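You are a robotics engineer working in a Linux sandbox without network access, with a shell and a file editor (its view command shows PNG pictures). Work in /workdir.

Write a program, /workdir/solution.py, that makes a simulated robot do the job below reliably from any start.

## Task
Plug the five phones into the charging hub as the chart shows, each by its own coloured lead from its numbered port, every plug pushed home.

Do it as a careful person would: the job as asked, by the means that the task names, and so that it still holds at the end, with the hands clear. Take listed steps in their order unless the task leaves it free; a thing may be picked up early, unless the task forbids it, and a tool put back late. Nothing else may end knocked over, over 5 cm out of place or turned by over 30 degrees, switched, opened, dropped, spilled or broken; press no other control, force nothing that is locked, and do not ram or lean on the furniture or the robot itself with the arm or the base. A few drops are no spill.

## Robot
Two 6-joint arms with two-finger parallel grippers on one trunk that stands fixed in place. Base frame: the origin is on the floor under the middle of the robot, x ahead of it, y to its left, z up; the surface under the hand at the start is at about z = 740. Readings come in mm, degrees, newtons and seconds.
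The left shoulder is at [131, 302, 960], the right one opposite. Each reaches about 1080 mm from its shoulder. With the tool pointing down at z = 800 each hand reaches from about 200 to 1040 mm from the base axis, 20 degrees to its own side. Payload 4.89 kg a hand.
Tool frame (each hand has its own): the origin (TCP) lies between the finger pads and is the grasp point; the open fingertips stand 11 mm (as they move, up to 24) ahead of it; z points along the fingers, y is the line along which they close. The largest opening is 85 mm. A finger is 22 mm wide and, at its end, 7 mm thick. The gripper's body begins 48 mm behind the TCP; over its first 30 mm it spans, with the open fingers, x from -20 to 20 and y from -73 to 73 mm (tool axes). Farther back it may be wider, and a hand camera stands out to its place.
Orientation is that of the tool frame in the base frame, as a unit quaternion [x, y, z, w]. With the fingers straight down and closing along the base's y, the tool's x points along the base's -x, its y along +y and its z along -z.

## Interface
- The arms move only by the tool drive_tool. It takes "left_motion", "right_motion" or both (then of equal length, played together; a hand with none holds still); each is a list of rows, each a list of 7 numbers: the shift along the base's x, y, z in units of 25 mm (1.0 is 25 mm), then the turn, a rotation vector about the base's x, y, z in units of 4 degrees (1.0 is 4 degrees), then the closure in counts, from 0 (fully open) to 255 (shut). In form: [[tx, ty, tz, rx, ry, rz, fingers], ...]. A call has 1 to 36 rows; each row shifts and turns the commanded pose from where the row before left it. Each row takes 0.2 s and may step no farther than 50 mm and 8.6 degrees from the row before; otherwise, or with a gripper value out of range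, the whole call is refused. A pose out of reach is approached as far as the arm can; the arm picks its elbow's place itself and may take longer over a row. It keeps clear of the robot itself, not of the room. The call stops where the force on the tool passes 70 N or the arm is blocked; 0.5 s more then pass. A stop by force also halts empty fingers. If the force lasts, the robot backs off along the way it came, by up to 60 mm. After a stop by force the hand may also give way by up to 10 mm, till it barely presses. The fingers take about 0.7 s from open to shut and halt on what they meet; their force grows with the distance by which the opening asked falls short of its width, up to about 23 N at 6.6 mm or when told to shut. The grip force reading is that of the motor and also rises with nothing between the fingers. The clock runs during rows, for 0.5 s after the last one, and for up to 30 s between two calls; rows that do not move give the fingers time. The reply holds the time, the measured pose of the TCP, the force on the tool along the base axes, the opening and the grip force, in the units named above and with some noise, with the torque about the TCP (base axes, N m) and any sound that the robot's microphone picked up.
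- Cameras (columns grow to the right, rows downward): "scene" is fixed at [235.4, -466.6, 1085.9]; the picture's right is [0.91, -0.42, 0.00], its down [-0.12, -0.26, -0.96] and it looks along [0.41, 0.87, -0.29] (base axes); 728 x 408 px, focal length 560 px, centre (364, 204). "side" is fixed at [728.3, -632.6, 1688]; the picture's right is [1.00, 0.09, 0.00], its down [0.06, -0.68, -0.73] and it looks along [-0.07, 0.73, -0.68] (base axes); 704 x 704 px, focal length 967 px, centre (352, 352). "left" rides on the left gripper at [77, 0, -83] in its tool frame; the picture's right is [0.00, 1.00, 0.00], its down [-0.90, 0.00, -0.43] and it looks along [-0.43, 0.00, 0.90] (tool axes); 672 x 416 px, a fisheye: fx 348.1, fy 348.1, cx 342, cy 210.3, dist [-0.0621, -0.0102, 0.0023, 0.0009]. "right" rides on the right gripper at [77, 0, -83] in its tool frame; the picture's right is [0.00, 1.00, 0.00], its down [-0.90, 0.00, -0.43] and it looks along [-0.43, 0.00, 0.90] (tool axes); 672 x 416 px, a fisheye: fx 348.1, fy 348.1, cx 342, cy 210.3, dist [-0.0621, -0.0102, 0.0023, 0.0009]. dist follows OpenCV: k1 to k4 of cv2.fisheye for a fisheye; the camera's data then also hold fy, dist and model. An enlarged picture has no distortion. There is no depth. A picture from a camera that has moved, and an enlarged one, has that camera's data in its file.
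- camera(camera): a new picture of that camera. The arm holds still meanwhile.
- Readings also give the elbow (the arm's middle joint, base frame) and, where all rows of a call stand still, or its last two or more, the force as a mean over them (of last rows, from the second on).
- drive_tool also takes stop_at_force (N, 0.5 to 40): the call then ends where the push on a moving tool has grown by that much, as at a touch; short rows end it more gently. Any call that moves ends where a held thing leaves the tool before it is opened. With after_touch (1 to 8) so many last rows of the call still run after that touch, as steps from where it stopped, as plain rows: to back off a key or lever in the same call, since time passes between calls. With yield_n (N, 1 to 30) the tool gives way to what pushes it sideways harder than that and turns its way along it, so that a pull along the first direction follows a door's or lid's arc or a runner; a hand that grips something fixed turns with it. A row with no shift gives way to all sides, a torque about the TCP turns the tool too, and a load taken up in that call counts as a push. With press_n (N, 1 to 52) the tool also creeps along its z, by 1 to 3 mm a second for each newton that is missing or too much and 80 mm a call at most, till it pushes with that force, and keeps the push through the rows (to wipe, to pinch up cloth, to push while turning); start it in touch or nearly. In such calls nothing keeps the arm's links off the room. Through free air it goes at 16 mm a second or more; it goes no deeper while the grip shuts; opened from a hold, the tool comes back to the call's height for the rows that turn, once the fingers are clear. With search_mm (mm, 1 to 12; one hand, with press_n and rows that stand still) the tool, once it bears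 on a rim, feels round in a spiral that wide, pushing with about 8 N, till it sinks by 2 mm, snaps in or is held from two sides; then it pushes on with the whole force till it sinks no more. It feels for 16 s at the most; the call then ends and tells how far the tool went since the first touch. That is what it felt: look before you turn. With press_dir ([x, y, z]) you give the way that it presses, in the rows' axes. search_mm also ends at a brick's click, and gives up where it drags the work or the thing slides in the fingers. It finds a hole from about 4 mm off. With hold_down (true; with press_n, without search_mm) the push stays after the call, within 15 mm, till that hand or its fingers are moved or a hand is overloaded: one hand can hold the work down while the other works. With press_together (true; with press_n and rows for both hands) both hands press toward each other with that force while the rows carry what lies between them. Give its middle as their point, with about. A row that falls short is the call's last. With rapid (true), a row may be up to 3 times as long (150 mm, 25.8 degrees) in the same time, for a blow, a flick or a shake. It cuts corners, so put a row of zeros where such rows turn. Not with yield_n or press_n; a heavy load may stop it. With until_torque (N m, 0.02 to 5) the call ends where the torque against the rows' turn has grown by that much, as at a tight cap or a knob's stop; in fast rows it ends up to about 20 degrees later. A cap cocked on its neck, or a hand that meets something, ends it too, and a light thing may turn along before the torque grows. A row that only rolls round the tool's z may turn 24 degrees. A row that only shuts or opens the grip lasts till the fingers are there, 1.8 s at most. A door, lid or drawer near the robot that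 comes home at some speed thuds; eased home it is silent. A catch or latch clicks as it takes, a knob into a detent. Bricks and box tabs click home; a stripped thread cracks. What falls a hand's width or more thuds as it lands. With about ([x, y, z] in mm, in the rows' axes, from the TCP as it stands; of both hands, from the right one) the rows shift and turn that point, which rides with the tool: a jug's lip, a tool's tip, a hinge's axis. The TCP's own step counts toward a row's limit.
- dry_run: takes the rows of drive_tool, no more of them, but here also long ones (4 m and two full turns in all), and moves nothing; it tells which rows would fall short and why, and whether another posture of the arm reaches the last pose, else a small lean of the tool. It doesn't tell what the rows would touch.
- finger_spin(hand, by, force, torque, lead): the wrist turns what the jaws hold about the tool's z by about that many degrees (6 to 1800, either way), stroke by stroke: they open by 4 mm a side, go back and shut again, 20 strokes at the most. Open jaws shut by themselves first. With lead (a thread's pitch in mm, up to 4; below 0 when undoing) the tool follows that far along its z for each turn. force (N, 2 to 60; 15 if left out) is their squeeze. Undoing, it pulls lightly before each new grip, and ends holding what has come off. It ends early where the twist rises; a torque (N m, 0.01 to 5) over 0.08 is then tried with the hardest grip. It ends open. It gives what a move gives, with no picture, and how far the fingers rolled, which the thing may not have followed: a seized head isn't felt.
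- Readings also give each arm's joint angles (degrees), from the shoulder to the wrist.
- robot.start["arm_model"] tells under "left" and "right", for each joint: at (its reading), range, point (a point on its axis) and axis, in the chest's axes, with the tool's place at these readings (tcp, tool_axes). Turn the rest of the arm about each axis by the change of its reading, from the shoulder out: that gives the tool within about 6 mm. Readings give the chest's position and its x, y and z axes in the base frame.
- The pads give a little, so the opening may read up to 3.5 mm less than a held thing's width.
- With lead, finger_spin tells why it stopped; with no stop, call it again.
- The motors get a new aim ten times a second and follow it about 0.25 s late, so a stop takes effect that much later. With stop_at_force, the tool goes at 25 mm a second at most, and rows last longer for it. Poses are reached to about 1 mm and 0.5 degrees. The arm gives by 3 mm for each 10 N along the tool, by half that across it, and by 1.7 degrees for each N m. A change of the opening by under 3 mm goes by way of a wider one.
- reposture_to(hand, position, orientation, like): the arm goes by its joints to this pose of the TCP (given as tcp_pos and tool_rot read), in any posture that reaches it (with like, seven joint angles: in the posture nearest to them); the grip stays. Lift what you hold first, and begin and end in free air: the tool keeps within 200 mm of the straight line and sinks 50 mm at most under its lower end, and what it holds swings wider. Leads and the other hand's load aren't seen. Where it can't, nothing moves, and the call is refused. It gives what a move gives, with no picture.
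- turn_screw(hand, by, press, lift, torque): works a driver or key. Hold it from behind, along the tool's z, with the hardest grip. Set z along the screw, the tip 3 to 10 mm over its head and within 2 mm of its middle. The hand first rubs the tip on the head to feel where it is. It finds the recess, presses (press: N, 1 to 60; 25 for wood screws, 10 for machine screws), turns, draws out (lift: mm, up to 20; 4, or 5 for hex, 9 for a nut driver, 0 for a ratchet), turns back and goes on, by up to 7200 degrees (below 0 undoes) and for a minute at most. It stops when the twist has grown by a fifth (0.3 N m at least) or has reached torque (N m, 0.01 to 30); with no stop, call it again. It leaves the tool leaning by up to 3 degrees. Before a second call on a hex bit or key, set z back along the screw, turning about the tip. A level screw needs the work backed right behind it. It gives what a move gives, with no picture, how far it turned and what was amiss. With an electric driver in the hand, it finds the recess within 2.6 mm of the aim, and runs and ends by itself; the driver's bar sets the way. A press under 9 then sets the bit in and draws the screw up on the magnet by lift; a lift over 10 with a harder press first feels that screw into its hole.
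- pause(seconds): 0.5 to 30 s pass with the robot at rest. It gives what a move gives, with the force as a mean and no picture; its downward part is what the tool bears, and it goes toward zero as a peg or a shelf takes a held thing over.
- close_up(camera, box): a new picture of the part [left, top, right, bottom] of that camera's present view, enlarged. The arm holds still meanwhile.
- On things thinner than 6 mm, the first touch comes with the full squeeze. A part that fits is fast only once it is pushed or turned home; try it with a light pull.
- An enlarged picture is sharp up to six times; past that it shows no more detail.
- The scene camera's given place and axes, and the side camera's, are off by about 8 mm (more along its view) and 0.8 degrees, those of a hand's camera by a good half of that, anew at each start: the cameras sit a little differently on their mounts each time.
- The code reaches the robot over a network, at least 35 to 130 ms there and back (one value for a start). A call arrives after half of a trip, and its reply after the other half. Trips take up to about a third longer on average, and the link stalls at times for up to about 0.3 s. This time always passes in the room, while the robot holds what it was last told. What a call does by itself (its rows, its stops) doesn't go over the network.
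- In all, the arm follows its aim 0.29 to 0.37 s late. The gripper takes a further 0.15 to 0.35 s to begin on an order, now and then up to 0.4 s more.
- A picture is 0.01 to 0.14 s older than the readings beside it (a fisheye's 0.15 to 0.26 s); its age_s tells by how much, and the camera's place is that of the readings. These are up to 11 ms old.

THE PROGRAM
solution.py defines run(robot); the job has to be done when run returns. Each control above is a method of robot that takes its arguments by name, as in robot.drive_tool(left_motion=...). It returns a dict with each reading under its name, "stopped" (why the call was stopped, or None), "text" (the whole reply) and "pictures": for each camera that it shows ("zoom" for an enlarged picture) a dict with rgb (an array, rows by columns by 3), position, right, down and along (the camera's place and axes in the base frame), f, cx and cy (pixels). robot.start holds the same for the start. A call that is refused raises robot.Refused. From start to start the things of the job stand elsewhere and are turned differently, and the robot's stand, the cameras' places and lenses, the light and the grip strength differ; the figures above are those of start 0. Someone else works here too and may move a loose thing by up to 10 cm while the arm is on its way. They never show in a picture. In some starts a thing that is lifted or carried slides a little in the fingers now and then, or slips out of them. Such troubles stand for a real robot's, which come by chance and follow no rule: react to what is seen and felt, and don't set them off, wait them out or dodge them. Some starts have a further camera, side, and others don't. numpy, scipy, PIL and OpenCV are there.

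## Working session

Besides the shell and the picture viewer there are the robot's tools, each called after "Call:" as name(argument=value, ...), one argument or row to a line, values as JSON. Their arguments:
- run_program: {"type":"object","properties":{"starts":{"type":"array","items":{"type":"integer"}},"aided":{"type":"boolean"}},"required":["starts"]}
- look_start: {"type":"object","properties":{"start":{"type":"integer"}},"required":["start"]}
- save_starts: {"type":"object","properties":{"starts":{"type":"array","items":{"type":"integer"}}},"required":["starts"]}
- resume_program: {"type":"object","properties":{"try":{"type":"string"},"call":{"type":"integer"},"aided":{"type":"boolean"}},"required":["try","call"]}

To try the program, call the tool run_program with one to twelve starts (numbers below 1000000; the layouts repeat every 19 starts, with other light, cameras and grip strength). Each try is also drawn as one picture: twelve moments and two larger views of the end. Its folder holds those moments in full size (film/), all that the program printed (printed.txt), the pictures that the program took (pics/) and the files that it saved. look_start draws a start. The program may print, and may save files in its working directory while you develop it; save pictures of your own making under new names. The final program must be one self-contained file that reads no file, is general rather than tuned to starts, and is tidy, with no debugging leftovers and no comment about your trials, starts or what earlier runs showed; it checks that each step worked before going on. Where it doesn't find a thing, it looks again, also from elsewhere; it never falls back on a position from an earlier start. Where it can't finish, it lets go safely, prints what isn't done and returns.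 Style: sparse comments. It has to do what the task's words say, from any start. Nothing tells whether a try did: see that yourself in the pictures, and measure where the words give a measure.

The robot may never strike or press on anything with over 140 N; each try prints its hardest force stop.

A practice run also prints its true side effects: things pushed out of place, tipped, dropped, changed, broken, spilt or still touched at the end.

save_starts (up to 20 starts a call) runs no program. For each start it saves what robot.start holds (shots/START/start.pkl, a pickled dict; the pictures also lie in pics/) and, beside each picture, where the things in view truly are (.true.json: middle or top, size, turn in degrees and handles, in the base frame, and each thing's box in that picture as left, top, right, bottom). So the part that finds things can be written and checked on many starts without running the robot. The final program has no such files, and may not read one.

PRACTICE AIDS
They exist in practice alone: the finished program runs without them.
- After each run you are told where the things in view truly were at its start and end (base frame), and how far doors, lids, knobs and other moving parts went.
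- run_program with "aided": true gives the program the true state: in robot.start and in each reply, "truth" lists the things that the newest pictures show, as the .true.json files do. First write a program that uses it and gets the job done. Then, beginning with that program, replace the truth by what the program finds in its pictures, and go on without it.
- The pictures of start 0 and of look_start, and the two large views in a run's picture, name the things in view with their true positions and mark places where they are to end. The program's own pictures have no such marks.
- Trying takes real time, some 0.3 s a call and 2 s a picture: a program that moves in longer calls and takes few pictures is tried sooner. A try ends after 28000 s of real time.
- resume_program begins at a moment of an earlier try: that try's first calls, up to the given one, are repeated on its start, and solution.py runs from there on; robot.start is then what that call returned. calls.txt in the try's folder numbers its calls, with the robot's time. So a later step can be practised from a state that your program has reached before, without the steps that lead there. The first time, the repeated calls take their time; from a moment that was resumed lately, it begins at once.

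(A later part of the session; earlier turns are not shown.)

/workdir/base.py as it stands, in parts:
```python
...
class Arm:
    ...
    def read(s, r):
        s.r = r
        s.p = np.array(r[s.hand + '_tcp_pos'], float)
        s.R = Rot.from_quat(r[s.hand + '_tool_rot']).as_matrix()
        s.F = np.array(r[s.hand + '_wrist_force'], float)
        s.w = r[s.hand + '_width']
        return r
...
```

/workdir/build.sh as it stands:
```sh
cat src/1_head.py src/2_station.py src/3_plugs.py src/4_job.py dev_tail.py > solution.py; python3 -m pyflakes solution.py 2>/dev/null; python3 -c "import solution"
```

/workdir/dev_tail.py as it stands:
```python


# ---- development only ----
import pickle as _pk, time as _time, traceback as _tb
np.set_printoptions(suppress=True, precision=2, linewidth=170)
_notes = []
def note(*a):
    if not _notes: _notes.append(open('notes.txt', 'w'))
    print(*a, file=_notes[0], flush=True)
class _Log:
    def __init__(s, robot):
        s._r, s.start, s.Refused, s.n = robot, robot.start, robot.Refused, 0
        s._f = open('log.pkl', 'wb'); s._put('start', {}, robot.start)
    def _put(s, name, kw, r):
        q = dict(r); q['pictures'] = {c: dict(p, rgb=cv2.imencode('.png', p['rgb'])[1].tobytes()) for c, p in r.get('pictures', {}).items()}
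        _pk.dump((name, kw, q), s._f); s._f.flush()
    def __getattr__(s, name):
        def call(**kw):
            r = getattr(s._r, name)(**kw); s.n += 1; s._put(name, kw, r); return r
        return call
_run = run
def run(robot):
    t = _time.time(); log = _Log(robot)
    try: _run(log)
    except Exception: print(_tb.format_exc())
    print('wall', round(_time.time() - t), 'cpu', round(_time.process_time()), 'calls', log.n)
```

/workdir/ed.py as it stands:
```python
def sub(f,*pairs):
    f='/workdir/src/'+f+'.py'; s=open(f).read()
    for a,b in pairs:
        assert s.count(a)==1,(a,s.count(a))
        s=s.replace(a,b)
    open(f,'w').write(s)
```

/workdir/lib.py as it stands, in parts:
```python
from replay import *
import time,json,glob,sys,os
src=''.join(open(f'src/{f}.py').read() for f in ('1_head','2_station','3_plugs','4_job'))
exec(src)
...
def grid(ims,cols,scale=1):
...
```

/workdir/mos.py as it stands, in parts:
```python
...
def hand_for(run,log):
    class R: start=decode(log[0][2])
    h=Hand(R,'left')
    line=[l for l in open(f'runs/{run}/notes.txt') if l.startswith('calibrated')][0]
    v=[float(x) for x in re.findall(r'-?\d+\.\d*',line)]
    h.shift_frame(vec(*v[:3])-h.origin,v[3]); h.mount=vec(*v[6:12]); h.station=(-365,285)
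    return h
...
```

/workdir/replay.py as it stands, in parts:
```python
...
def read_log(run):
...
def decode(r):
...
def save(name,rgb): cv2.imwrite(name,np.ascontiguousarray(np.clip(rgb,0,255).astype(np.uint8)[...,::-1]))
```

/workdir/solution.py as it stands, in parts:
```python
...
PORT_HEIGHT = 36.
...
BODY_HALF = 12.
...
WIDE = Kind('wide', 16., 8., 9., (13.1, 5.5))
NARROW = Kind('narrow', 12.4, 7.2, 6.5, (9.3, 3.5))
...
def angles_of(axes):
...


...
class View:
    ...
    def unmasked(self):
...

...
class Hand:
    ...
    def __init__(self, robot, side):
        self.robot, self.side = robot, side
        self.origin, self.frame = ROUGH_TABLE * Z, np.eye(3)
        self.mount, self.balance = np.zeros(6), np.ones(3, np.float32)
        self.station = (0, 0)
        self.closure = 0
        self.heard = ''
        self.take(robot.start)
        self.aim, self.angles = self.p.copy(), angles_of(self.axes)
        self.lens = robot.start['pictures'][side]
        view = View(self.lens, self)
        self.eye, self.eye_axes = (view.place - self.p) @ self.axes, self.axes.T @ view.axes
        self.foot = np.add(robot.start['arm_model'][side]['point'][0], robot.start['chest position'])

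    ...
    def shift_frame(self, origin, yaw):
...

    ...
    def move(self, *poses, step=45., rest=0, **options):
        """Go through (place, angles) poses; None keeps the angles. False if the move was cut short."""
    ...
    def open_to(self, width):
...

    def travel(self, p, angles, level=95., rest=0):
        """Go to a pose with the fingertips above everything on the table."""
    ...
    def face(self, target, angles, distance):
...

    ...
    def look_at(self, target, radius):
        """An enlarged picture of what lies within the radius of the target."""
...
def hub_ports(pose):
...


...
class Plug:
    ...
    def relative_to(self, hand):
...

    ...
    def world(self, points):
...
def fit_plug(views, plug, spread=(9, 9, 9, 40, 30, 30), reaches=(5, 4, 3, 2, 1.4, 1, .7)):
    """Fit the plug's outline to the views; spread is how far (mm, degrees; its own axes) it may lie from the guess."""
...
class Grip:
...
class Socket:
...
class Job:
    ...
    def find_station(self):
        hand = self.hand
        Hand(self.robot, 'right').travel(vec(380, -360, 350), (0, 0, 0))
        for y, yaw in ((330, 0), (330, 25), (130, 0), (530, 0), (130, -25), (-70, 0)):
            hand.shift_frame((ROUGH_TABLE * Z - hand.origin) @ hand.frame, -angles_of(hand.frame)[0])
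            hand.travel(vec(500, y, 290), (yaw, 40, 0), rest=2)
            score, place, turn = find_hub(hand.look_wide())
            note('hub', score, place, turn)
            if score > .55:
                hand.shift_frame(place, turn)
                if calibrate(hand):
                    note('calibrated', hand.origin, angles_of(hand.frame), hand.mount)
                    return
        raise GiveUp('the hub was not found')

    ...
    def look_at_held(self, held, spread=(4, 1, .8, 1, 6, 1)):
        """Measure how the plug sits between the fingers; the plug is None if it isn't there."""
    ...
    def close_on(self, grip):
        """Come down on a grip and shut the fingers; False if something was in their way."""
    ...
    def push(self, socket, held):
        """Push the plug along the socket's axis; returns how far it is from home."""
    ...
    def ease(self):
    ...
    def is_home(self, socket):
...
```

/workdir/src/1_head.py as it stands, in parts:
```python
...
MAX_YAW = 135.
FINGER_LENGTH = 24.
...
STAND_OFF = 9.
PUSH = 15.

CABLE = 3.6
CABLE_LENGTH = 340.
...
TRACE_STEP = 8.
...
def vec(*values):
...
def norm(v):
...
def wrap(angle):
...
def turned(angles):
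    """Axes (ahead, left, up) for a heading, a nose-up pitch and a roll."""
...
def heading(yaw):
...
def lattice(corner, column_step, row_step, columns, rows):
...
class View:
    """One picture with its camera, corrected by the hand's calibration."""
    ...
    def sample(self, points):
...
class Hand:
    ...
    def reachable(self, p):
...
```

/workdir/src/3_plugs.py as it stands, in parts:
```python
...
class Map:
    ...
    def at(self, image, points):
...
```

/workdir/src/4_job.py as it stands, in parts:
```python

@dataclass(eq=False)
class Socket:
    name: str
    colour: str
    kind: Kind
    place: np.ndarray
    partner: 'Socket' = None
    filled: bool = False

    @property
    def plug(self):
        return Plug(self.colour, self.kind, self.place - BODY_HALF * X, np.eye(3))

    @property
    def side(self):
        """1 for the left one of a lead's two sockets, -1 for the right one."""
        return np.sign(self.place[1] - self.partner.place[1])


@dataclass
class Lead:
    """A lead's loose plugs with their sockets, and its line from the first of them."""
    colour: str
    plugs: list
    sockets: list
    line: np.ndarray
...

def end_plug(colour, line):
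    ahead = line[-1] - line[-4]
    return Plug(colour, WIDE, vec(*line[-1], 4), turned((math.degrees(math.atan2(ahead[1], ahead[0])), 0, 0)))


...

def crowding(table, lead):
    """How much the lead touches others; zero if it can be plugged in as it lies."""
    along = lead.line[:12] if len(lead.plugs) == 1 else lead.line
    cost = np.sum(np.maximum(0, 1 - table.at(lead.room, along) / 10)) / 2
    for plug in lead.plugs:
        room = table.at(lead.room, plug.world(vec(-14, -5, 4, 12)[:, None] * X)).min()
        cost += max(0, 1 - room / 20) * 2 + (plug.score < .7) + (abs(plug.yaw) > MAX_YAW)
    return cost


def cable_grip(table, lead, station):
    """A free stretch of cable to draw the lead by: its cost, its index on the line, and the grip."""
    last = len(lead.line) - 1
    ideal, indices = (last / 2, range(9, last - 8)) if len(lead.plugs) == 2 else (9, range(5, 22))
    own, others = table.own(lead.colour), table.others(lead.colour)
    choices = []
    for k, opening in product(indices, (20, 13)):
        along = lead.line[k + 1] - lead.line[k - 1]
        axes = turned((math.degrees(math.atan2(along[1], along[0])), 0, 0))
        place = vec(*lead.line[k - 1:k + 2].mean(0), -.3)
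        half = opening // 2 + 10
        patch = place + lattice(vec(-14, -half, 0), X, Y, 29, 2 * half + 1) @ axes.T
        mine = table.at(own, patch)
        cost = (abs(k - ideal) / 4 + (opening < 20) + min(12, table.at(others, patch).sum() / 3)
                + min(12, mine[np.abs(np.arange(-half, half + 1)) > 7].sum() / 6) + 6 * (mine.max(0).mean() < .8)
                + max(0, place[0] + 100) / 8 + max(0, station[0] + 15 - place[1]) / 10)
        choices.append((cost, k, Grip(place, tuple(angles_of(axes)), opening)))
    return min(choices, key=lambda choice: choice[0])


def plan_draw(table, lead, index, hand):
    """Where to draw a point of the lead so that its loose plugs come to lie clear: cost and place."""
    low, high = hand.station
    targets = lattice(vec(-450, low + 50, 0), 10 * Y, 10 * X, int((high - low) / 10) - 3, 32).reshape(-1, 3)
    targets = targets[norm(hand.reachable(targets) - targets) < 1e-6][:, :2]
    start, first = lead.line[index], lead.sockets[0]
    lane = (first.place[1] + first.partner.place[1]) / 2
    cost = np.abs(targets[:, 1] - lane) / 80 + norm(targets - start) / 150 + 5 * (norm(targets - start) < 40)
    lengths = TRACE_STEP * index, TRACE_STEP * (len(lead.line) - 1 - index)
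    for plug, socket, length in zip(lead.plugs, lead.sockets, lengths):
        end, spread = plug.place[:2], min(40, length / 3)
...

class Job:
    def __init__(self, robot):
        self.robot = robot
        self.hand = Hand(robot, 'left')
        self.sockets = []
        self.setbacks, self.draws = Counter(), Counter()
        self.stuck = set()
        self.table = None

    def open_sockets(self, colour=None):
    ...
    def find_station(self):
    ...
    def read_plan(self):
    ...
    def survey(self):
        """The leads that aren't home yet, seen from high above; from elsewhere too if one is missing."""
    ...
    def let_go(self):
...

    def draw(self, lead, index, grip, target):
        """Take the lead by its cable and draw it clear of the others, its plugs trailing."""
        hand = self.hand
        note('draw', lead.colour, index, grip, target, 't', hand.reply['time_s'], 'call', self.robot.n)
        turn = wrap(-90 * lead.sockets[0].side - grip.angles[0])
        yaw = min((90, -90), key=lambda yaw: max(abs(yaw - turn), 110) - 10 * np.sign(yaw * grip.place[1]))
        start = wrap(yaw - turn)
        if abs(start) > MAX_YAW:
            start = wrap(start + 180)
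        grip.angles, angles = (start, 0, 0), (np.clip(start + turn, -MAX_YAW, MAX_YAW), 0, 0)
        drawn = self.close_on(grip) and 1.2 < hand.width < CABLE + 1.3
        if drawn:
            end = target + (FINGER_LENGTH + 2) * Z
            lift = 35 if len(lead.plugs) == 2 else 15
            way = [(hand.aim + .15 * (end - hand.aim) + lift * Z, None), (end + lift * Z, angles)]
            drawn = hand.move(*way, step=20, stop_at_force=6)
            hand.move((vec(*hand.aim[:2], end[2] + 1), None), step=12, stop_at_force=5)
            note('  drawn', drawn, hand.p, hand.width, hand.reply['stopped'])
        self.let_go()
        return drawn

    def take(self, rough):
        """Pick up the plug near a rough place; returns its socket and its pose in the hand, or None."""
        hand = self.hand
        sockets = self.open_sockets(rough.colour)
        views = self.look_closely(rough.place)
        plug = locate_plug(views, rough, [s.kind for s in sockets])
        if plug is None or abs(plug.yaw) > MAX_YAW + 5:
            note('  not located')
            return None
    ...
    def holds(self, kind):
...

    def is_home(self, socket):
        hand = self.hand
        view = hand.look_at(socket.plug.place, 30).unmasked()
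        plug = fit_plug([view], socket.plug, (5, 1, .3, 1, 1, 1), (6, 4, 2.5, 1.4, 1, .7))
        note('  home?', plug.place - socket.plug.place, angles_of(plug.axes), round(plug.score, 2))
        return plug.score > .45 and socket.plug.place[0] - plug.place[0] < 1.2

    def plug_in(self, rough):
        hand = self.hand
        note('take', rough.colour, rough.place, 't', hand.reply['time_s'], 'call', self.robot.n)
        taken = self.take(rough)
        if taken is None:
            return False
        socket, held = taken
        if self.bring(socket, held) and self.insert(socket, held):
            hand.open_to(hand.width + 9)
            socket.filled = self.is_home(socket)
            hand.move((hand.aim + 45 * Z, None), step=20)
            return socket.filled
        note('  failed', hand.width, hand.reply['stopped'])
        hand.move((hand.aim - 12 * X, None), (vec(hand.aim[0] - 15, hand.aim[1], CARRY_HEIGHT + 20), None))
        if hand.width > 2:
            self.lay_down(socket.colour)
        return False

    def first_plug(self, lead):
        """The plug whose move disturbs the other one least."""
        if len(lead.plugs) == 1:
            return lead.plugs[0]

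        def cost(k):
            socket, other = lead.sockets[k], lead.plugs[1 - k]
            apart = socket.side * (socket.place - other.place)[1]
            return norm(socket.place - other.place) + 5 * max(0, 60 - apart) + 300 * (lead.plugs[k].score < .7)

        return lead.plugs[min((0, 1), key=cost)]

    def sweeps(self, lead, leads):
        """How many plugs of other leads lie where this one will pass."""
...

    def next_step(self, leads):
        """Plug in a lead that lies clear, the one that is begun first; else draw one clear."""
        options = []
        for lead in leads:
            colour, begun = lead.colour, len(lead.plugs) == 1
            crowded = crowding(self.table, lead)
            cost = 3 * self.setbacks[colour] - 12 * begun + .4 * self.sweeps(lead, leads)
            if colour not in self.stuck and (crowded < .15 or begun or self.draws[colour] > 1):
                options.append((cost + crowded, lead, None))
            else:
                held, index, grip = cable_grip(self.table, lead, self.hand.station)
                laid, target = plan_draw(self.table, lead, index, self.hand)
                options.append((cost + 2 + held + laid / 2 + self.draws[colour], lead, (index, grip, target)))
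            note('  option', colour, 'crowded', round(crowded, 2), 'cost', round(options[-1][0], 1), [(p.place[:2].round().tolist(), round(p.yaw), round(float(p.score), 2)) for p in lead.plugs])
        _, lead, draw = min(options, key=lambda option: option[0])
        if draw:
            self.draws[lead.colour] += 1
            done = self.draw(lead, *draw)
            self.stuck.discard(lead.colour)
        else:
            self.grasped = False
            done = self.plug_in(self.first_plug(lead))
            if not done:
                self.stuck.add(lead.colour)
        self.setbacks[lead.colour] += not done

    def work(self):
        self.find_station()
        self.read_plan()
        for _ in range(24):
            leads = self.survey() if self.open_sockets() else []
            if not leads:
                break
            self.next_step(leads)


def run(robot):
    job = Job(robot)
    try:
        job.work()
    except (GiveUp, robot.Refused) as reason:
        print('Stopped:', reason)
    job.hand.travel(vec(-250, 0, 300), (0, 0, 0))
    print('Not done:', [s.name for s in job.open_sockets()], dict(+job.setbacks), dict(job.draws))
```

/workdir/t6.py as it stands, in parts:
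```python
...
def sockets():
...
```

View /workdir/v/a.png

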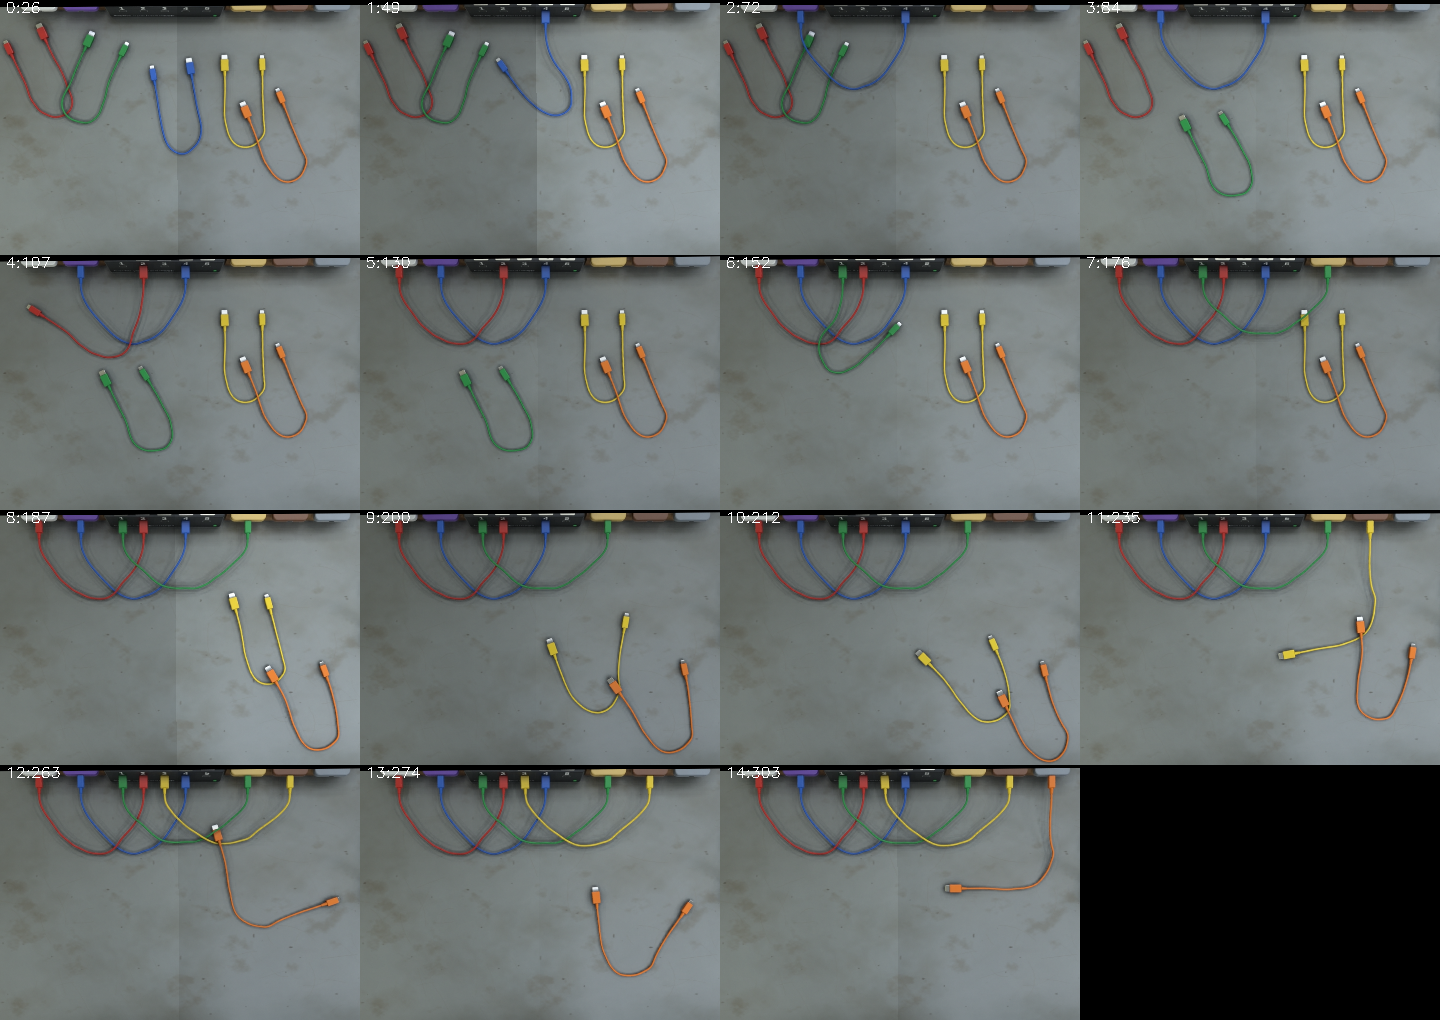

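```bash
cd /workdir; python3 - <<'E'
from mos import *
run='010_start15'
log=read_log('runs/'+run); h=hand_for(run,log); ims=[]
print(log[257][2]['stopped'])
for k in [259,263,274,303]:
    n,kw,r=log[k]
    v=View(decode(r)['pictures']['zoom'],h)
    if k==259: ims.append(cv2.resize(v.rgb,(400,400)))
    else:
        v0=View(decode(log[k-1][2])['pictures']['zoom'],h)
        P=lattice(vec(10,60,40),-.3*Y,-.3*X,400,400)
        ims.append(np.maximum(v.sample(P),v0.sample(P)))
save('v/a.png',grid(ims,4))
E
```

```text
stopped in row 17 (left hand): the force on the tool changed by as much as was asked; the commanded pose now lies on the row's line, as far along as the tool got
```

View /workdir/v/a.png

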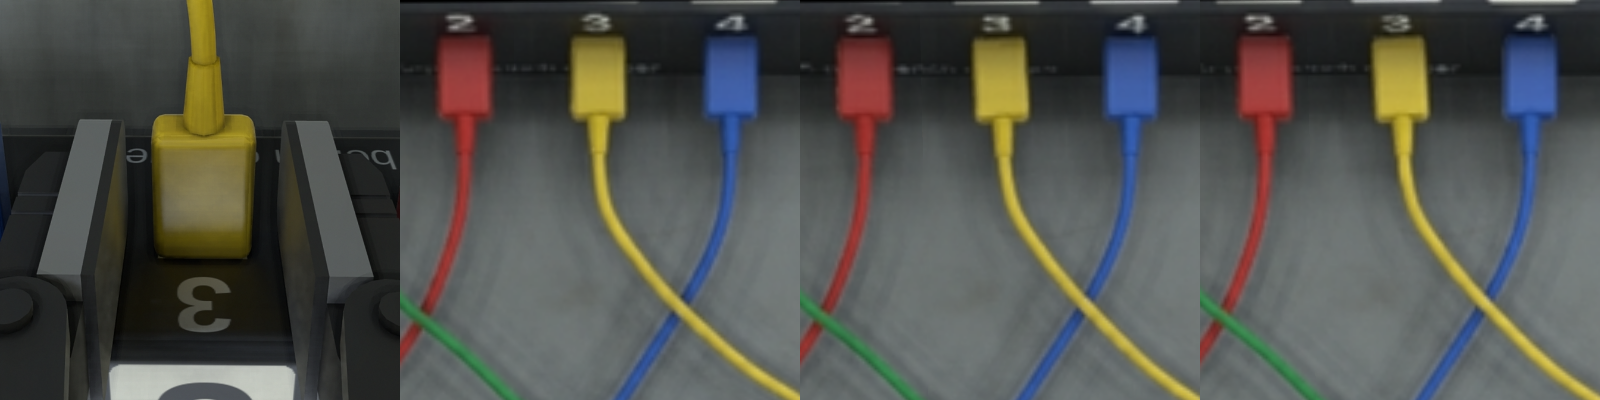

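```bash
cd /workdir; cp -r src src_010; cat > exp_reseat.py <<'E'

def restore(job, run):
    import re
    hand = job.hand
    txt = open(f'/workdir/runs/{run}/notes.txt').read() if False else NOTES[run]
    v = [float(x) for x in re.findall(r'-?\d+\.\d*', txt[0])]
    hand.shift_frame(vec(*v[:3]) - hand.origin, v[3]); hand.mount = vec(*v[6:12])
    for k, (colour, place) in enumerate(eval(txt[1][5:])):
        port = Socket(f'{colour} port', colour, WIDE, hub_ports(vec(0, 0, PORT_HEIGHT, 0))[k], filled=True)
        port.partner = Socket(f'{colour} phone', colour, NARROW, vec(*place), port, True)
        job.sockets += [port, port.partner]
    hand.station = (-365, 285)

def run(robot):
    st = dict(robot.start); st.update(FIX)
    st['pictures'] = {'left': robot.camera(camera='left')['pictures']['left']}
    robot.start = st
    job = Job(robot); hand = job.hand
    name = '010_start11' if robot.start['time_s'] > 680 else '010_start15'
    restore(job, name)
    def look(socket):
        hand.face(socket.plug.place, (0, -20, 0), 200)
        view = hand.look_at(socket.plug.place, 36).unmasked()
        plug = fit_plug([view], socket.plug, (6, 5, .5, 2, 2, 20), (8, 6, 4, 2.5, 1.4, 1, .7))
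        note(socket.name, plug.place - socket.plug.place, angles_of(plug.axes), round(plug.score, 2), hand.p)
        return plug
    found = [(s, look(s)) for s in sorted(job.sockets, key=lambda s: s.place[1])]
    found.sort(key=lambda f: -abs(f[1].yaw))
    good = [f for f in found[::-1] if f[0].kind is WIDE][:1]
    for socket, plug in found[:2] + good:
        tail = plug.world(-BODY_HALF * X)[1] - socket.place[1]
        hand.heard = ''
        job.close_on(Grip(vec(plug.place[0] - 3, socket.place[1], PORT_HEIGHT - 5), (0, 0, 0), socket.kind.width + 9 + 2 * abs(tail)))
        note('closed', socket.name, hand.force, hand.heard)
        held = job.look_at_held(replace(socket.plug, place=vec(plug.place[0], *socket.place[1:]), gripped=True).relative_to(hand))[1]
        if (socket, plug) == good[0]:
            for _ in range(8):
                hand.move((hand.aim - .6 * X, None), rest=3); note('pull', hand.p - socket.place, hand.force, hand.heard)
        job.push(socket, held)
        job.ease()
        hand.open_to(hand.width + 9)
        job.is_home(socket)
        hand.move((hand.aim + 45 * Z, None), step=20)
        look(socket)
    hand.travel(vec(-250, 0, 300), (0, 0, 0))
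E
python3 - <<'E'
from replay import *
N={r:[l.strip() for l in open(f'runs/{r}/notes.txt') if l.startswith(('calibrated','plan'))] for r in('010_start11','010_start15')}
st=read_log('runs/010_start11')[0][2]
fix={'arm_model':{'left':{'point':np.array(st['arm_model']['left']['point']).tolist()}},'chest position':list(map(float,st['chest position']))}
s=''.join(open(f'src/{f}.py').read() for f in ('1_head','2_station','3_plugs','4_job'))+f'\nNOTES={N}\nFIX={fix}\n'+open('exp_reseat.py').read().replace("(socket, plug) == good[0]","socket is good[0][0]")+open('dev_tail.py').read()
open('solution.py','w').write(s)
E
python3 -c "import solution"; tail -1 runs/010_start15/calls.txt
```

```text
325 633.3 s drive_tool
```

Call:
resume_program(
  try="010_start11",
  call=344,
)

```text
start 11: the program ran to its end; ended at 794 s after 57 calls; force stops 0; side effects: none; picture: runs/011_start11/film.png
truly, at the start (base frame, mm): red charging lead middle [504.0, 484.0, 743.0]; wide red plug middle [598.0, 433.0, 744.0], turned -98.0 degrees; narrow red plug middle [608.0, 508.0, 744.0], turned -98.0 degrees; green charging lead middle [585.0, 495.0, 742.0]; wide green plug middle [691.0, 504.0, 744.0], turned -106.0 degrees; narrow green plug middle [669.0, 431.0, 744.0], turned -106.0 degrees; blue charging lead middle [561.0, 261.0, 743.0]; wide blue plug middle [667.0, 301.0, 745.0], turned -56.0 degrees; narrow blue plug middle [609.0, 347.0, 744.0], turned -52.0 degrees; yellow charging lead middle [564.0, 240.0, 744.0]; wide yellow plug middle [684.0, 239.0, 744.0], turned -111.0 degrees; narrow yellow plug middle [623.0, 162.0, 744.0], turned -109.0 degrees; orange charging lead middle [561.0, 64.0, 742.0]; wide orange plug middle [666.0,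 42.0, 744.0], turned -123.0 degrees; narrow orange plug middle [624.0, -21.0, 744.0], turned -123.0 degrees; spray pump middle [520.0, -80.0, 784.0], turned -90.0 degrees
truly, at the end (base frame, mm): red charging lead middle [625.0, 486.0, 758.0]; wide red plug middle [712.0, 385.0, 776.0], turned -90.0 degrees; narrow red plug middle [711.0, 585.0, 776.0], turned -90.0 degrees; green charging lead middle [634.0, 305.0, 762.0]; wide green plug middle [712.0, 425.0, 776.0], turned -90.0 degrees; narrow green plug middle [711.0, 185.0, 776.0], turned -90.0 degrees; blue charging lead middle [402.0, 403.0, 744.0]; wide blue plug middle [445.0, 333.0, 749.0], turned -110.0 degrees; narrow blue plug middle [519.0, 363.0, 744.0], turned -119.0 degrees; yellow charging lead middle [406.0, 391.0, 743.0]; wide yellow plug middle [467.0, 310.0, 744.0], turned -160.0 degrees; narrow yellow plug middle [436.0, 296.0, 744.0], turned -145.0 degrees; orange charging lead middle [635.0, 145.0, 759.0]; wide orange plug middle [712.0, 265.0, 776.0], turned -90.0 degrees; narrow orange plug middle [711.0, 25.0, 776.0], turned -90.0 degrees; purple customer phone middle [795.0, 505.0, 776.0], turned -90.0 degrees
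Traceback (most recent call last):
  File "solution.py", line 1247, in run
    try: _run(log)
         ~~~~^^^^^
  File "solution.py", line 1217, in run
    job.push(socket, held)
    ~~~~~~~~^^^^^^^^^^^^^^
  File "solution.py", line 1054, in push
    short = socket.plug.place[0] - held.carried_by(hand).place[0]
                                   ^^^^^^^^^^^^^^^
AttributeError: 'NoneType' object has no attribute 'carried_by'

wall 81 cpu 2 calls 57
```

Call:
resume_program(
  try="010_start15",
  call=325,
)

```text
start 15: the program ran to its end; ended at 702 s after 56 calls; force stops 0; side effects: ch blue lead is still touched; picture: runs/012_start15/film.png
truly, at the start (base frame, mm): red charging lead middle [583.0, 584.0, 742.0]; wide red plug middle [690.0, 592.0, 744.0], turned -67.0 degrees; narrow red plug middle [657.0, 660.0, 744.0], turned -65.0 degrees; green charging lead middle [572.0, 503.0, 744.0]; wide green plug middle [674.0, 500.0, 744.0], turned -115.0 degrees; narrow green plug middle [654.0, 430.0, 744.0], turned -117.0 degrees; blue charging lead middle [514.0, 315.0, 742.0]; wide blue plug middle [620.0, 294.0, 744.0], turned -80.0 degrees; narrow blue plug middle [605.0, 369.0, 744.0], turned -80.0 degrees; yellow charging lead middle [526.0, 184.0, 742.0]; wide yellow plug middle [626.0, 225.0, 744.0], turned -89.0 degrees; narrow yellow plug middle [626.0, 149.0, 744.0], turned -89.0 degrees; orange charging lead middle [454.0, 109.0, 743.0]; wide orange plug middle [532.0, 182.0, 745.0], turned -68.0 degrees; narrow orange plug middle [560.0, 111.0, 744.0], turned -68.0 degrees; spray pump middle [520.0, -80.0, 784.0], turned -90.0 degrees
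truly, at the end (base frame, mm): red charging lead middle [625.0, 487.0, 758.0]; wide red plug middle [712.0, 385.0, 776.0], turned -90.0 degrees; narrow red plug middle [711.0, 586.0, 776.0], turned -90.0 degrees; green charging lead middle [676.0, 319.0, 757.0]; wide green plug middle [712.0, 425.0, 777.0], turned -90.0 degrees; narrow green plug middle [711.0, 185.0, 776.0], turned -90.0 degrees; blue charging lead middle [659.0, 406.0, 759.0]; wide blue plug middle [712.0, 305.0, 776.0], turned -90.0 degrees; narrow blue plug middle [711.0, 505.0, 776.0], turned -90.0 degrees; yellow charging lead middle [389.0, 151.0, 742.0]; wide yellow plug middle [473.0, 251.0, 744.0], turned -55.0 degrees; narrow yellow plug middle [486.0, 116.0, 744.0], turned -73.0 degrees; orange charging lead middle [309.0, 28.0, 742.0]; wide orange plug middle [363.0, 117.0, 745.0], turned -60.0 degrees; narrow orange plug middle [430.0, 27.0, 744.0], turned -77.0 degrees; gold customer phone middle [795.0, 185.0, 776.0], turned -90.0 degrees
Traceback (most recent call last):
  File "solution.py", line 1247, in run
    try: _run(log)
         ~~~~^^^^^
  File "solution.py", line 1217, in run
    job.push(socket, held)
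    ~~~~~~~~^^^^^^^^^^^^^^
  File "solution.py", line 1054, in push
    short = socket.plug.place[0] - held.carried_by(hand).place[0]
                                   ^^^^^^^^^^^^^^^
AttributeError: 'NoneType' object has no attribute 'carried_by'

wall 95 cpu 2 calls 56
```

```bash
cd /workdir; cut -c1-170 runs/011_start11/notes.txt runs/012_start15/notes.txt
```

```text
orange phone [ 0.8  -0.34  0.06] [-0.57 -0.17  0.06] 0.97 [  11.91 -320.09  130.69]
yellow phone [0. 0. 0.] [ 0. -0.  0.] 0.0 [  13.1  -239.99  130.29]
green phone [ 1.7  -0.13 -0.08] [-0.2  -0.02 -0.04] 0.92 [  13.08 -160.49  131.49]
orange port [ 0.24 -0.2   0.09] [ 0.07 -0.35  0.11] 0.79 [ 14.06 -79.39 131.09]
blue port [0. 0. 0.] [ 0. -0.  0.] 0.0 [ 14.35 -39.49 132.19]
yellow port [0. 0. 0.] [ 0. -0.  0.] 0.0 [ 13.84   0.31 131.59]
red port [0.08 0.4  0.03] [-0.09 -0.22  0.09] 0.82 [ 13.73  39.81 131.49]
green port [-0.56 -1.15 -0.28] [ 3.81  0.36 -0.05] 0.84 [ 14.22  79.61 131.29]
blue phone [0. 0. 0.] [ 0. -0.  0.] 0.0 [ 13.3  159.91 132.09]
red phone [ 1.42 -0.03 -0.  ] [0.12 0.02 0.06] 0.97 [ 13.38 239.71 131.59]
  down [ 0.58  0.07 -0.31] [-0.2  0.2 -0.6] None
  width 15.9
closed green port [-0.6 -0.4 -0.1] 
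  held [  2.87   0.59 -19.35] [-0.22 -0.15  0.08] 0.88 w 15.9
  pushed: short -0.16 [-14.48   0.07  19.59] [-0.9 -0.6 -0.1]  stopped in row 8 (left hand): the force on the tool changed by as much as was asked; the commanded pose now
  home? [ 0.64 -0.03 -0.11] [-0.02  0.09  0.15] 0.86
green port [ 0.65  0.69 -0.25] [0.05 0.57 0.07] 0.85 [ 13.32  80.41 130.89]
  down [ 1.01  0.37 -0.51] [-0.6  0.2  0. ] None
  width 12.5
closed orange phone [ 0.1 -1.  -1. ] 
  held [  1.68   0.06 -19.14] [-0.1   0.84 -0.19] 0.87 w 12.5
  pushed: short -0.91 [-12.89  -0.23  19.19] [-1.5  0.6  2.4]  stopped in row 8 (left hand): the force on the tool changed by as much as was asked; the commanded pose now
  home? [1.14 0.22 0.03] [-0.06  0.37  0.06] 0.73
orange phone [1.03 0.25 0.01] [-0.12  0.    0.21] 0.98 [  11.82 -319.19  130.69]
  down [ 0.64  0.57 -0.31] [ 0.6  0.1 -0.4] None
  width 0.2
closed yellow port [ 0.2 -0.3  0.2] 
  held [  2.28  -0.54 -19.3 ] [-0.1  -0.23  0.11] 0.0 w 0.2
pull [-14.26   0.57  19.29] [-0.3  0.4 -0.3] 
pull [-15.56  -0.22  19.39] [-0.  -0.2 -0.1] 
pull [-16.36  -0.22  19.49] [-0.9  0.2  0.3] 
pull [-16.36  -0.22  19.49] [ 0.2 -1.   1. ] 
pull [-17.26   0.28  19.49] [-0.5 -1.  -0.6] 
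pull [-17.26   0.28  19.39] [-0.6 -1.   0.4] 
pull [-18.46   0.28  20.29] [-0.7  0.3  0.4] 
pull [-19.46   0.38  19.59] [ 0.6 -0.6  0. ] 
orange phone [0. 0. 0.] [ 0. -0.  0.] 0.0 [  10.91 -320.49  130.89]
yellow phone [0. 0. 0.] [ 0. -0.  0.] 0.0 [  11.82 -239.99  131.69]
green phone [ 1.23  1.88 -0.12] [-4.3  -0.03  0.05] 0.91 [  11.13 -160.79  131.39]
orange port [0. 0. 0.] [ 0. -0.  0.] 0.0 [ 13.14 -80.29 131.29]
blue port [-3.12 -1.83 -0.17] [ 5.28 -0.5   0.23] 0.91 [ 12.75 -39.79 130.99]
yellow port [0. 0. 0.] [ 0. -0.  0.] 0.0 [ 12.25  -0.49 130.69]
red port [ 0.81  0.21 -0.11] [-0.28  0.05  0.15] 0.82 [ 12.65  39.71 130.49]
green port [ 0.85 -0.32 -0.2 ] [0.02 0.04 0.14] 0.79 [ 12.16  78.61 130.59]
blue phone [ 0.77 -0.03 -0.13] [ 0.08  0.13 -0.01] 0.95 [ 12.37 159.61 130.49]
red phone [ 1.02  0.63 -0.12] [-0.14  0.14  0.04] 0.96 [ 12.58 239.51 131.09]
  down [-0.23 -0.41 -0.51] [-0.  -0.4 -0.6] None
  width 16.0
closed blue port [0.1 1.3 0.8] 
  held [  3.37   0.17 -19.06] [ 0.47  0.53 -0.02] 0.95 w 16.0
  pushed: short -0.54 [-14.76  -0.32  19.19] [-0.7  0.8  0. ]  stopped in row 11 (left hand): the force on the tool changed by as much as was asked; the commanded pose no
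  home? [ 0.28 -0.4  -0.11] [-0.06  0.03  0.11] 0.93
blue port [ 1.1  -0.37 -0.03] [-0.09 -0.33  0.08] 0.7 [ 13.34 -40.2  131.29]
  down [ 0.4  -0.92 -0.81] [-1.2 -0.3 -0.2] None
  width 12.2
closed green phone [-0.6  0.1  0.3] 
  held [  2.15  -0.05 -18.89] [ 0.03 -0.55 -0.34] 0.8 w 12.2
  pushed: short -1.64 [-12.47  -0.43  18.99] [-1.8  0.3 -0.8]  stopped in row 8 (left hand): the force on the tool changed by as much as was asked; the commanded pose now
  home? [ 1.49 -0.21 -0.04] [ 0.18  0.06 -0.03] 0.7
green phone [ 1.79  0.21 -0.12] [ 0.11 -0.02 -0.05] 0.91 [  12.03 -159.59  130.59]
  down [-0.25  0.58 -0.61] [ 0.9  0.3 -0.4] None
  width 0.2
closed yellow port [-0.4  0.5 -0.1] 
  held [  3.1   -0.62 -19.01] [-0.08 -0.46 -0.11] 0.0 w 0.2
pull [-15.25   0.58  18.99] [-0.1 -0.8 -0.1] 
pull [-16.45  -0.22  18.89] [0.8 0.4 0.2] 
pull [-16.45  -0.22  18.89] [-0.1  0.7  0.2] 
pull [-17.45  -0.01  18.99] [-0.4  0.6 -0.1] 
pull [-17.45  -0.01  18.89] [-0.7 -0.7 -1.2] 
pull [-18.35   0.39  18.99] [ 0.4  0.4 -1.3] 
pull [-19.35   0.49  19.09] [-0.4  0.9 -0.5] 
pull [-19.65  -0.31  19.09] [-0.6 -0.4 -0.7] 
```

```bash
cd /workdir; python3 - <<'E'
s=open('src/4_job.py').read()
def between(a,b,new):
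    global s
    i=s.index(a); j=s.index(b,i); s=s[:i]+new+s[j:]

between('@dataclass\nclass Lead','def end_plug','''@dataclass
class Lead:
    """A lead's loose plugs with their sockets, and its line from the first of them."""
    colour: str
    plugs: list
    sockets: list
    line: np.ndarray
    room: np.ndarray

    @property
    def begun(self):
        return len(self.plugs) == 1

    def legs(self, index):
        """The length from a point of the line to each end."""
        return TRACE_STEP * index, TRACE_STEP * (len(self.line) - 1 - index)

    def course(self, index):
        """The line's heading toward its first plug, with any loop since the socket counted in."""
        dx, dy = (self.line[:-2] - self.line[2:]).T
        yaws = np.degrees(np.unwrap(np.arctan2(dy, dx)))
        return yaws[index - 1] - yaws[-4] + yaws[-4] % 360 - 360 * (self.sockets[0].side < 0)


''')

between('def crowding','class Job','''def crowding(table, lead):
    """How much the lead touches others or points the wrong way; zero if it can be plugged in as it lies."""
    along = lead.line[:12] if lead.begun else lead.line
    cost = np.sum(np.maximum(0, 1 - table.at(lead.room, along) / 10)) / 2
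    for plug in lead.plugs:
        room = table.at(lead.room, plug.world(vec(-14, -5, 4, 12)[:, None] * X)).min()
        cost += max(0, 1 - room / 20) * 2 + (plug.score < .7)
    if not lead.begun:
        swapped = lead.sockets[0].side * (lead.plugs[0].place - lead.plugs[1].place)[1] < 30
        cost += swapped + sum(abs(plug.yaw) > 65 or plug.place[0] < -290 for plug in lead.plugs)
    return cost


def cable_grip(table, lead, hand):
    """A free stretch of cable to lift the lead by: its cost, its index on the line, and the grip."""
    middle = len(lead.line) // 2
    ideal, indices = (8, range(5, 20)) if lead.begun else (middle, range(middle - 10, middle + 11))
    own, others = table.own(lead.colour), table.others(lead.colour)
    choices = []
    for k, opening in product(indices, (20, 13)):
        axes = turned((lead.course(k), 0, 0))
        place = vec(*lead.line[k - 1:k + 2].mean(0), -.3)
        half = opening // 2 + 10
        patch = place + lattice(vec(-14, -half, 0), X, Y, 29, 2 * half + 1) @ axes.T
        mine = table.at(own, patch)
        cost = (abs(k - ideal) / 4 + (opening < 20) + min(12, table.at(others, patch).sum() / 3)
                + min(12, mine[np.abs(np.arange(-half, half + 1)) > 7].sum() / 6) + 6 * (mine.max(0).mean() < .8)
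                + max(0, place[0] + 110) / 8 + max(0, hand.station[0] + 15 - place[1]) / 10
                + norm(hand.reachable(place) - place))
        choices.append((cost, k, Grip(place, tuple(angles_of(axes)), opening)))
    return min(choices, key=lambda choice: choice[0])


def plan_lay(table, lead, index, hand):
    """Where to lay a lifted lead so that its loose plugs lie clear: cost, the hand's place, the plugs' heading."""
    low, high = hand.station
    targets = lattice(vec(-440, low + 70, 0), 10 * Y, 10 * X, int((high - low) / 10) - 8, 29).reshape(-1, 3)
    targets = targets[norm(hand.reachable(targets) - targets) < 1e-6]
    first, legs = lead.sockets[0], lead.legs(index)

    def crowded(points, distance):
        return np.maximum(0, 1 - table.at(lead.room, targets[:, None] + points).min(1) / distance)

    plans = []
    for yaw in first.side * vec(60, 90) if lead.begun else [0]:
        ahead = heading(yaw)
        if lead.begun:
            tips = [(legs[0] + 15) * ahead]
            cable = np.linspace(-30 * ahead, tips[0], 12)
            out = targets - first.partner.place * [1, 1, 0] + 35 * X
            cost = (np.maximum(0, norm(out) - legs[1] + 80) + np.maximum(0, legs[1] - 160 - norm(out)) / 20
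                    + np.abs(first.side * out[:, 1] - 70) / 40)
        else:
            tips = [vec(leg - 15, 50 * socket.side, 0) for leg, socket in zip(legs, lead.sockets)]
            cable = np.vstack([np.linspace(tip * [0, .4, 0], [tip * [0, 1, 0] + 45 * X][0], 5) for tip in tips]
                              + [np.linspace(tip * Y + 45 * X, tip, 12) for tip in tips])
            lane = (first.place[1] + first.partner.place[1]) / 2
            cost = np.abs(targets[:, 1] - lane) / 60 + np.abs(targets[:, 0] + 385) / 50
        cost += 5 * crowded(cable, 22)
        for tip in tips:
            x, y, _ = (targets + tip).T
            cost += 6 * crowded(np.linspace(tip - 25 * ahead, tip, 3), 38)
            cost += np.maximum(0, x + 130) / 10 + np.maximum(0, low + 20 - y) / 10 + np.maximum(0, y - high - 40) / 10
        plans.append((cost.min(), targets[cost.argmin()], yaw))
    return min(plans, key=lambda plan: plan[0])


''')

between('    def draw(self','    def take(self','''    def shift(self, lead, index, grip, target, yaw):
        """Lift the lead by its cable till its loose plugs hang free, and lay it down with them pointing this way."""
        hand = self.hand
        note('shift', lead.colour, index, grip, target, yaw, 't', hand.reply['time_s'], 'call', self.robot.n)
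        turn = yaw - lead.course(index) if lead.begun else wrap(90 * lead.sockets[0].side - grip.angles[0])

        def strain(start):
            outward = (grip.place[1] < -200) * (start > 0) + (target[1] < -200) * (start + turn > 0)
            return 3 * max(abs(start), MAX_YAW) + max(abs(start + turn), MAX_YAW) + 10 * outward + abs(start) / 100

        start = min(wrap(grip.angles[0] + vec(0, 180)), key=strain)
        grip.angles, angles = (start, 0, 0), (np.clip(start + turn, -MAX_YAW, MAX_YAW), 0, 0)
        done = self.close_on(grip) and 1.2 < hand.width < CABLE + 1.3
        if done:
            leg = max(lead.legs(index)[:len(lead.plugs)])
            back = grip.place - np.mean([plug.place for plug in lead.plugs], 0)
            end = target + (FINGER_LENGTH + 2) * Z
            over = end + (leg - 15) * heading(yaw)
            hand.move((hand.aim + 5 * Z, None))
            drawn = hand.reachable(hand.aim + back / norm(back) * leg / 4) * [1, 1, 0]
            way = [(hand.aim + 25 * Z, None), (drawn + (end[2] + leg + 55) * Z, None),
                   (over + (leg + 55) * Z, angles), (over + (leg + 15) * Z, None), (end + 6 * Z, None)]
            done = hand.move(*way, step=12, stop_at_force=TUG)
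            note('  carried', done, hand.p, hand.width, hand.force, hand.reply['stopped'])
            hand.move((vec(*hand.aim[:2], end[2] + 1), None), step=12, stop_at_force=5)
        self.let_go()
        return done

''')

between('    def is_home','    def plug_in','''    def find_seated(self, socket, view):
        """The plug in a socket, if there is one."""
        plug = fit_plug([view.unmasked()], socket.plug, (6, 5, .5, 2, 2, 20), (8, 6, 4, 2.5, 1.4, 1, .7))
        note('  seated', socket.name, plug.place - socket.plug.place, angles_of(plug.axes), round(plug.score, 2))
        return plug if plug.score > .4 else None

    def reseat(self, socket, plug):
        """Straighten a plug that has been pulled askew or part of the way out, and push it home again."""
        hand = self.hand
        note('reseat', socket.name, 'call', self.robot.n)
        aside = abs(plug.world(-BODY_HALF * X)[1] - socket.place[1])
        place = vec(min(plug.place[0], -BODY_HALF), *socket.place[1:])
        grip = Grip(place - vec(3, 0, 5), (0, 0, 0), socket.kind.width + 9 + 2 * min(aside, 6))
        if self.close_on(grip) and self.holds(socket.kind):
            self.push(socket, replace(socket.plug, place=place).relative_to(hand))
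            self.ease()
        self.let_go()

    def inspect(self):
        """Look at every plug from above and put right what isn't home; True if all were."""
        hand = self.hand
        hand.closure = 0
        faults = 0
        note('inspect', self.robot.n)
        for socket in sorted(self.sockets, key=lambda s: s.place[1]):
            for attempt in range(3 * socket.filled):
                hand.face(socket.plug.place + 12 * attempt * Y, (0, -20, 0), 200)
                plug = self.find_seated(socket, hand.look_at(socket.plug.place, 36))
                socket.filled = is_home(socket, plug)
                if socket.filled:
                    break
                if plug and attempt < 2:
                    faults += 1
                    self.reseat(socket, plug)
        return not faults and not self.open_sockets()

''')
s=s.replace('''            socket.filled = self.is_home(socket)
            hand.move((hand.aim + 45 * Z, None), step=20)
            return socket.filled
''','''            socket.filled = self.find_seated(socket, hand.look_at(socket.plug.place, 30)) is not None
            hand.move((hand.aim + 45 * Z, None), step=20)
            return socket.filled
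''')
s=s.replace('''def end_plug''','''def is_home(socket, plug):
    return plug is not None and socket.plug.place[0] - plug.place[0] < .7 and abs(plug.yaw) < 1.5


def end_plug''')
s=s.replace("        if len(lead.plugs) == 1:\n            return lead.plugs[0]","        if lead.begun:\n            return lead.plugs[0]")
between('    def next_step','def run(','''    def next_step(self, leads):
        """Plug in a lead that lies clear, the one that is begun first; else lay one clear."""
        options = []
        for lead in leads:
            colour = lead.colour
            crowded = crowding(self.table, lead)
            cost = 3 * self.setbacks[colour] - 12 * lead.begun
            looped = lead.begun and abs(lead.course(2)) > MAX_YAW
            if colour not in self.stuck and (self.shifts[colour] > 2 or not looped and (crowded < .15 or lead.begun)):
                options.append((cost + crowded + .8 * self.sweeps(lead, leads), lead, None))
            else:
                held, index, grip = cable_grip(self.table, lead, self.hand)
                laid, target, yaw = plan_lay(self.table, lead, index, self.hand)
                options.append((cost + 1 + held + laid / 2 + self.shifts[colour], lead, (index, grip, target, yaw)))
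            note('  option', colour, 'crowded', round(crowded, 2), 'cost', round(options[-1][0], 1), [(p.place[:2].round().tolist(), round(p.yaw), round(float(p.score), 2)) for p in lead.plugs])
        _, lead, shift = min(options, key=lambda option: option[0])
        if shift:
            self.shifts[lead.colour] += 1
            done = self.shift(lead, *shift)
            self.stuck.discard(lead.colour)
        else:
            done = self.plug_in(self.first_plug(lead))
            if not done:
                self.stuck.add(lead.colour)
        self.setbacks[lead.colour] += not done

    def work(self):
        self.find_station()
        self.read_plan()
        for _ in range(40):
            leads = self.survey() if self.open_sockets() else []
            if leads:
                self.next_step(leads)
            elif self.inspect():
                return


''')
s=s.replace("self.setbacks, self.draws =","self.setbacks, self.shifts =").replace("dict(job.draws)","dict(job.shifts)")
s=s.replace("[tip * [0, 1, 0] + 45 * X][0]","tip * Y + 45 * X")
open('src/4_job.py','w').write(s)
from ed import sub
sub('1_head',("PUSH = 15.\n","PUSH = 15.\nTUG = 3.5\n"))
E
sh build.sh; cat t6.py
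```

```text
from mos import *
# offline check of tracing and planning on older survey pictures
def show(table,leads,h,im):
    px=lambda p:(int((330-p[1])/1.5),int((30-p[0])/1.5))
    for l in leads:
        if not l: continue
        for q in l.line: cv2.circle(im,px(q),1,(255,255,255),-1)
        c,k,g=cable_grip(table,l,h.station); d,t=plan_draw(table,l,k,h)
        print(' ',l.colour,l.sockets[0].kind.name,'crowd %.1f grip %.1f %d draw %.1f'%(crowding(table,l),c,k,d),t)
        cv2.arrowedLine(im,px(g.place),px(t),(0,0,0),1)
    return im
def sockets():
    out=[]
    for c,a,b in zip(('green','red','yellow','blue','orange'),(80,40,0,-40,-80),(-160,240,-240,160,-320)):
        p=Socket('',c,WIDE,vec(0,a,36)); p.partner=Socket('',c,NARROW,vec(0,b,36),p); out+=[p,p.partner]
    return out
import lib; lib.note=print
ims=[]
for run in ('009_start14','009_start16'):
    log=read_log('runs/'+run); h=hand_for(run,log); k,vs=surveys(run)[0]
    t=time.time(); table=Map(vs,(-490,-435),(500,850)); S=sockets()
    leads=[find_lead(table,vs[1],[s for s in S if s.colour==c]) for c in HUES]; print(time.time()-t)
    ims.append(show(table,leads,h,mosaic(vs,1.5))); print(time.time()-t)
save('v/a.png',grid(ims,2))
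```

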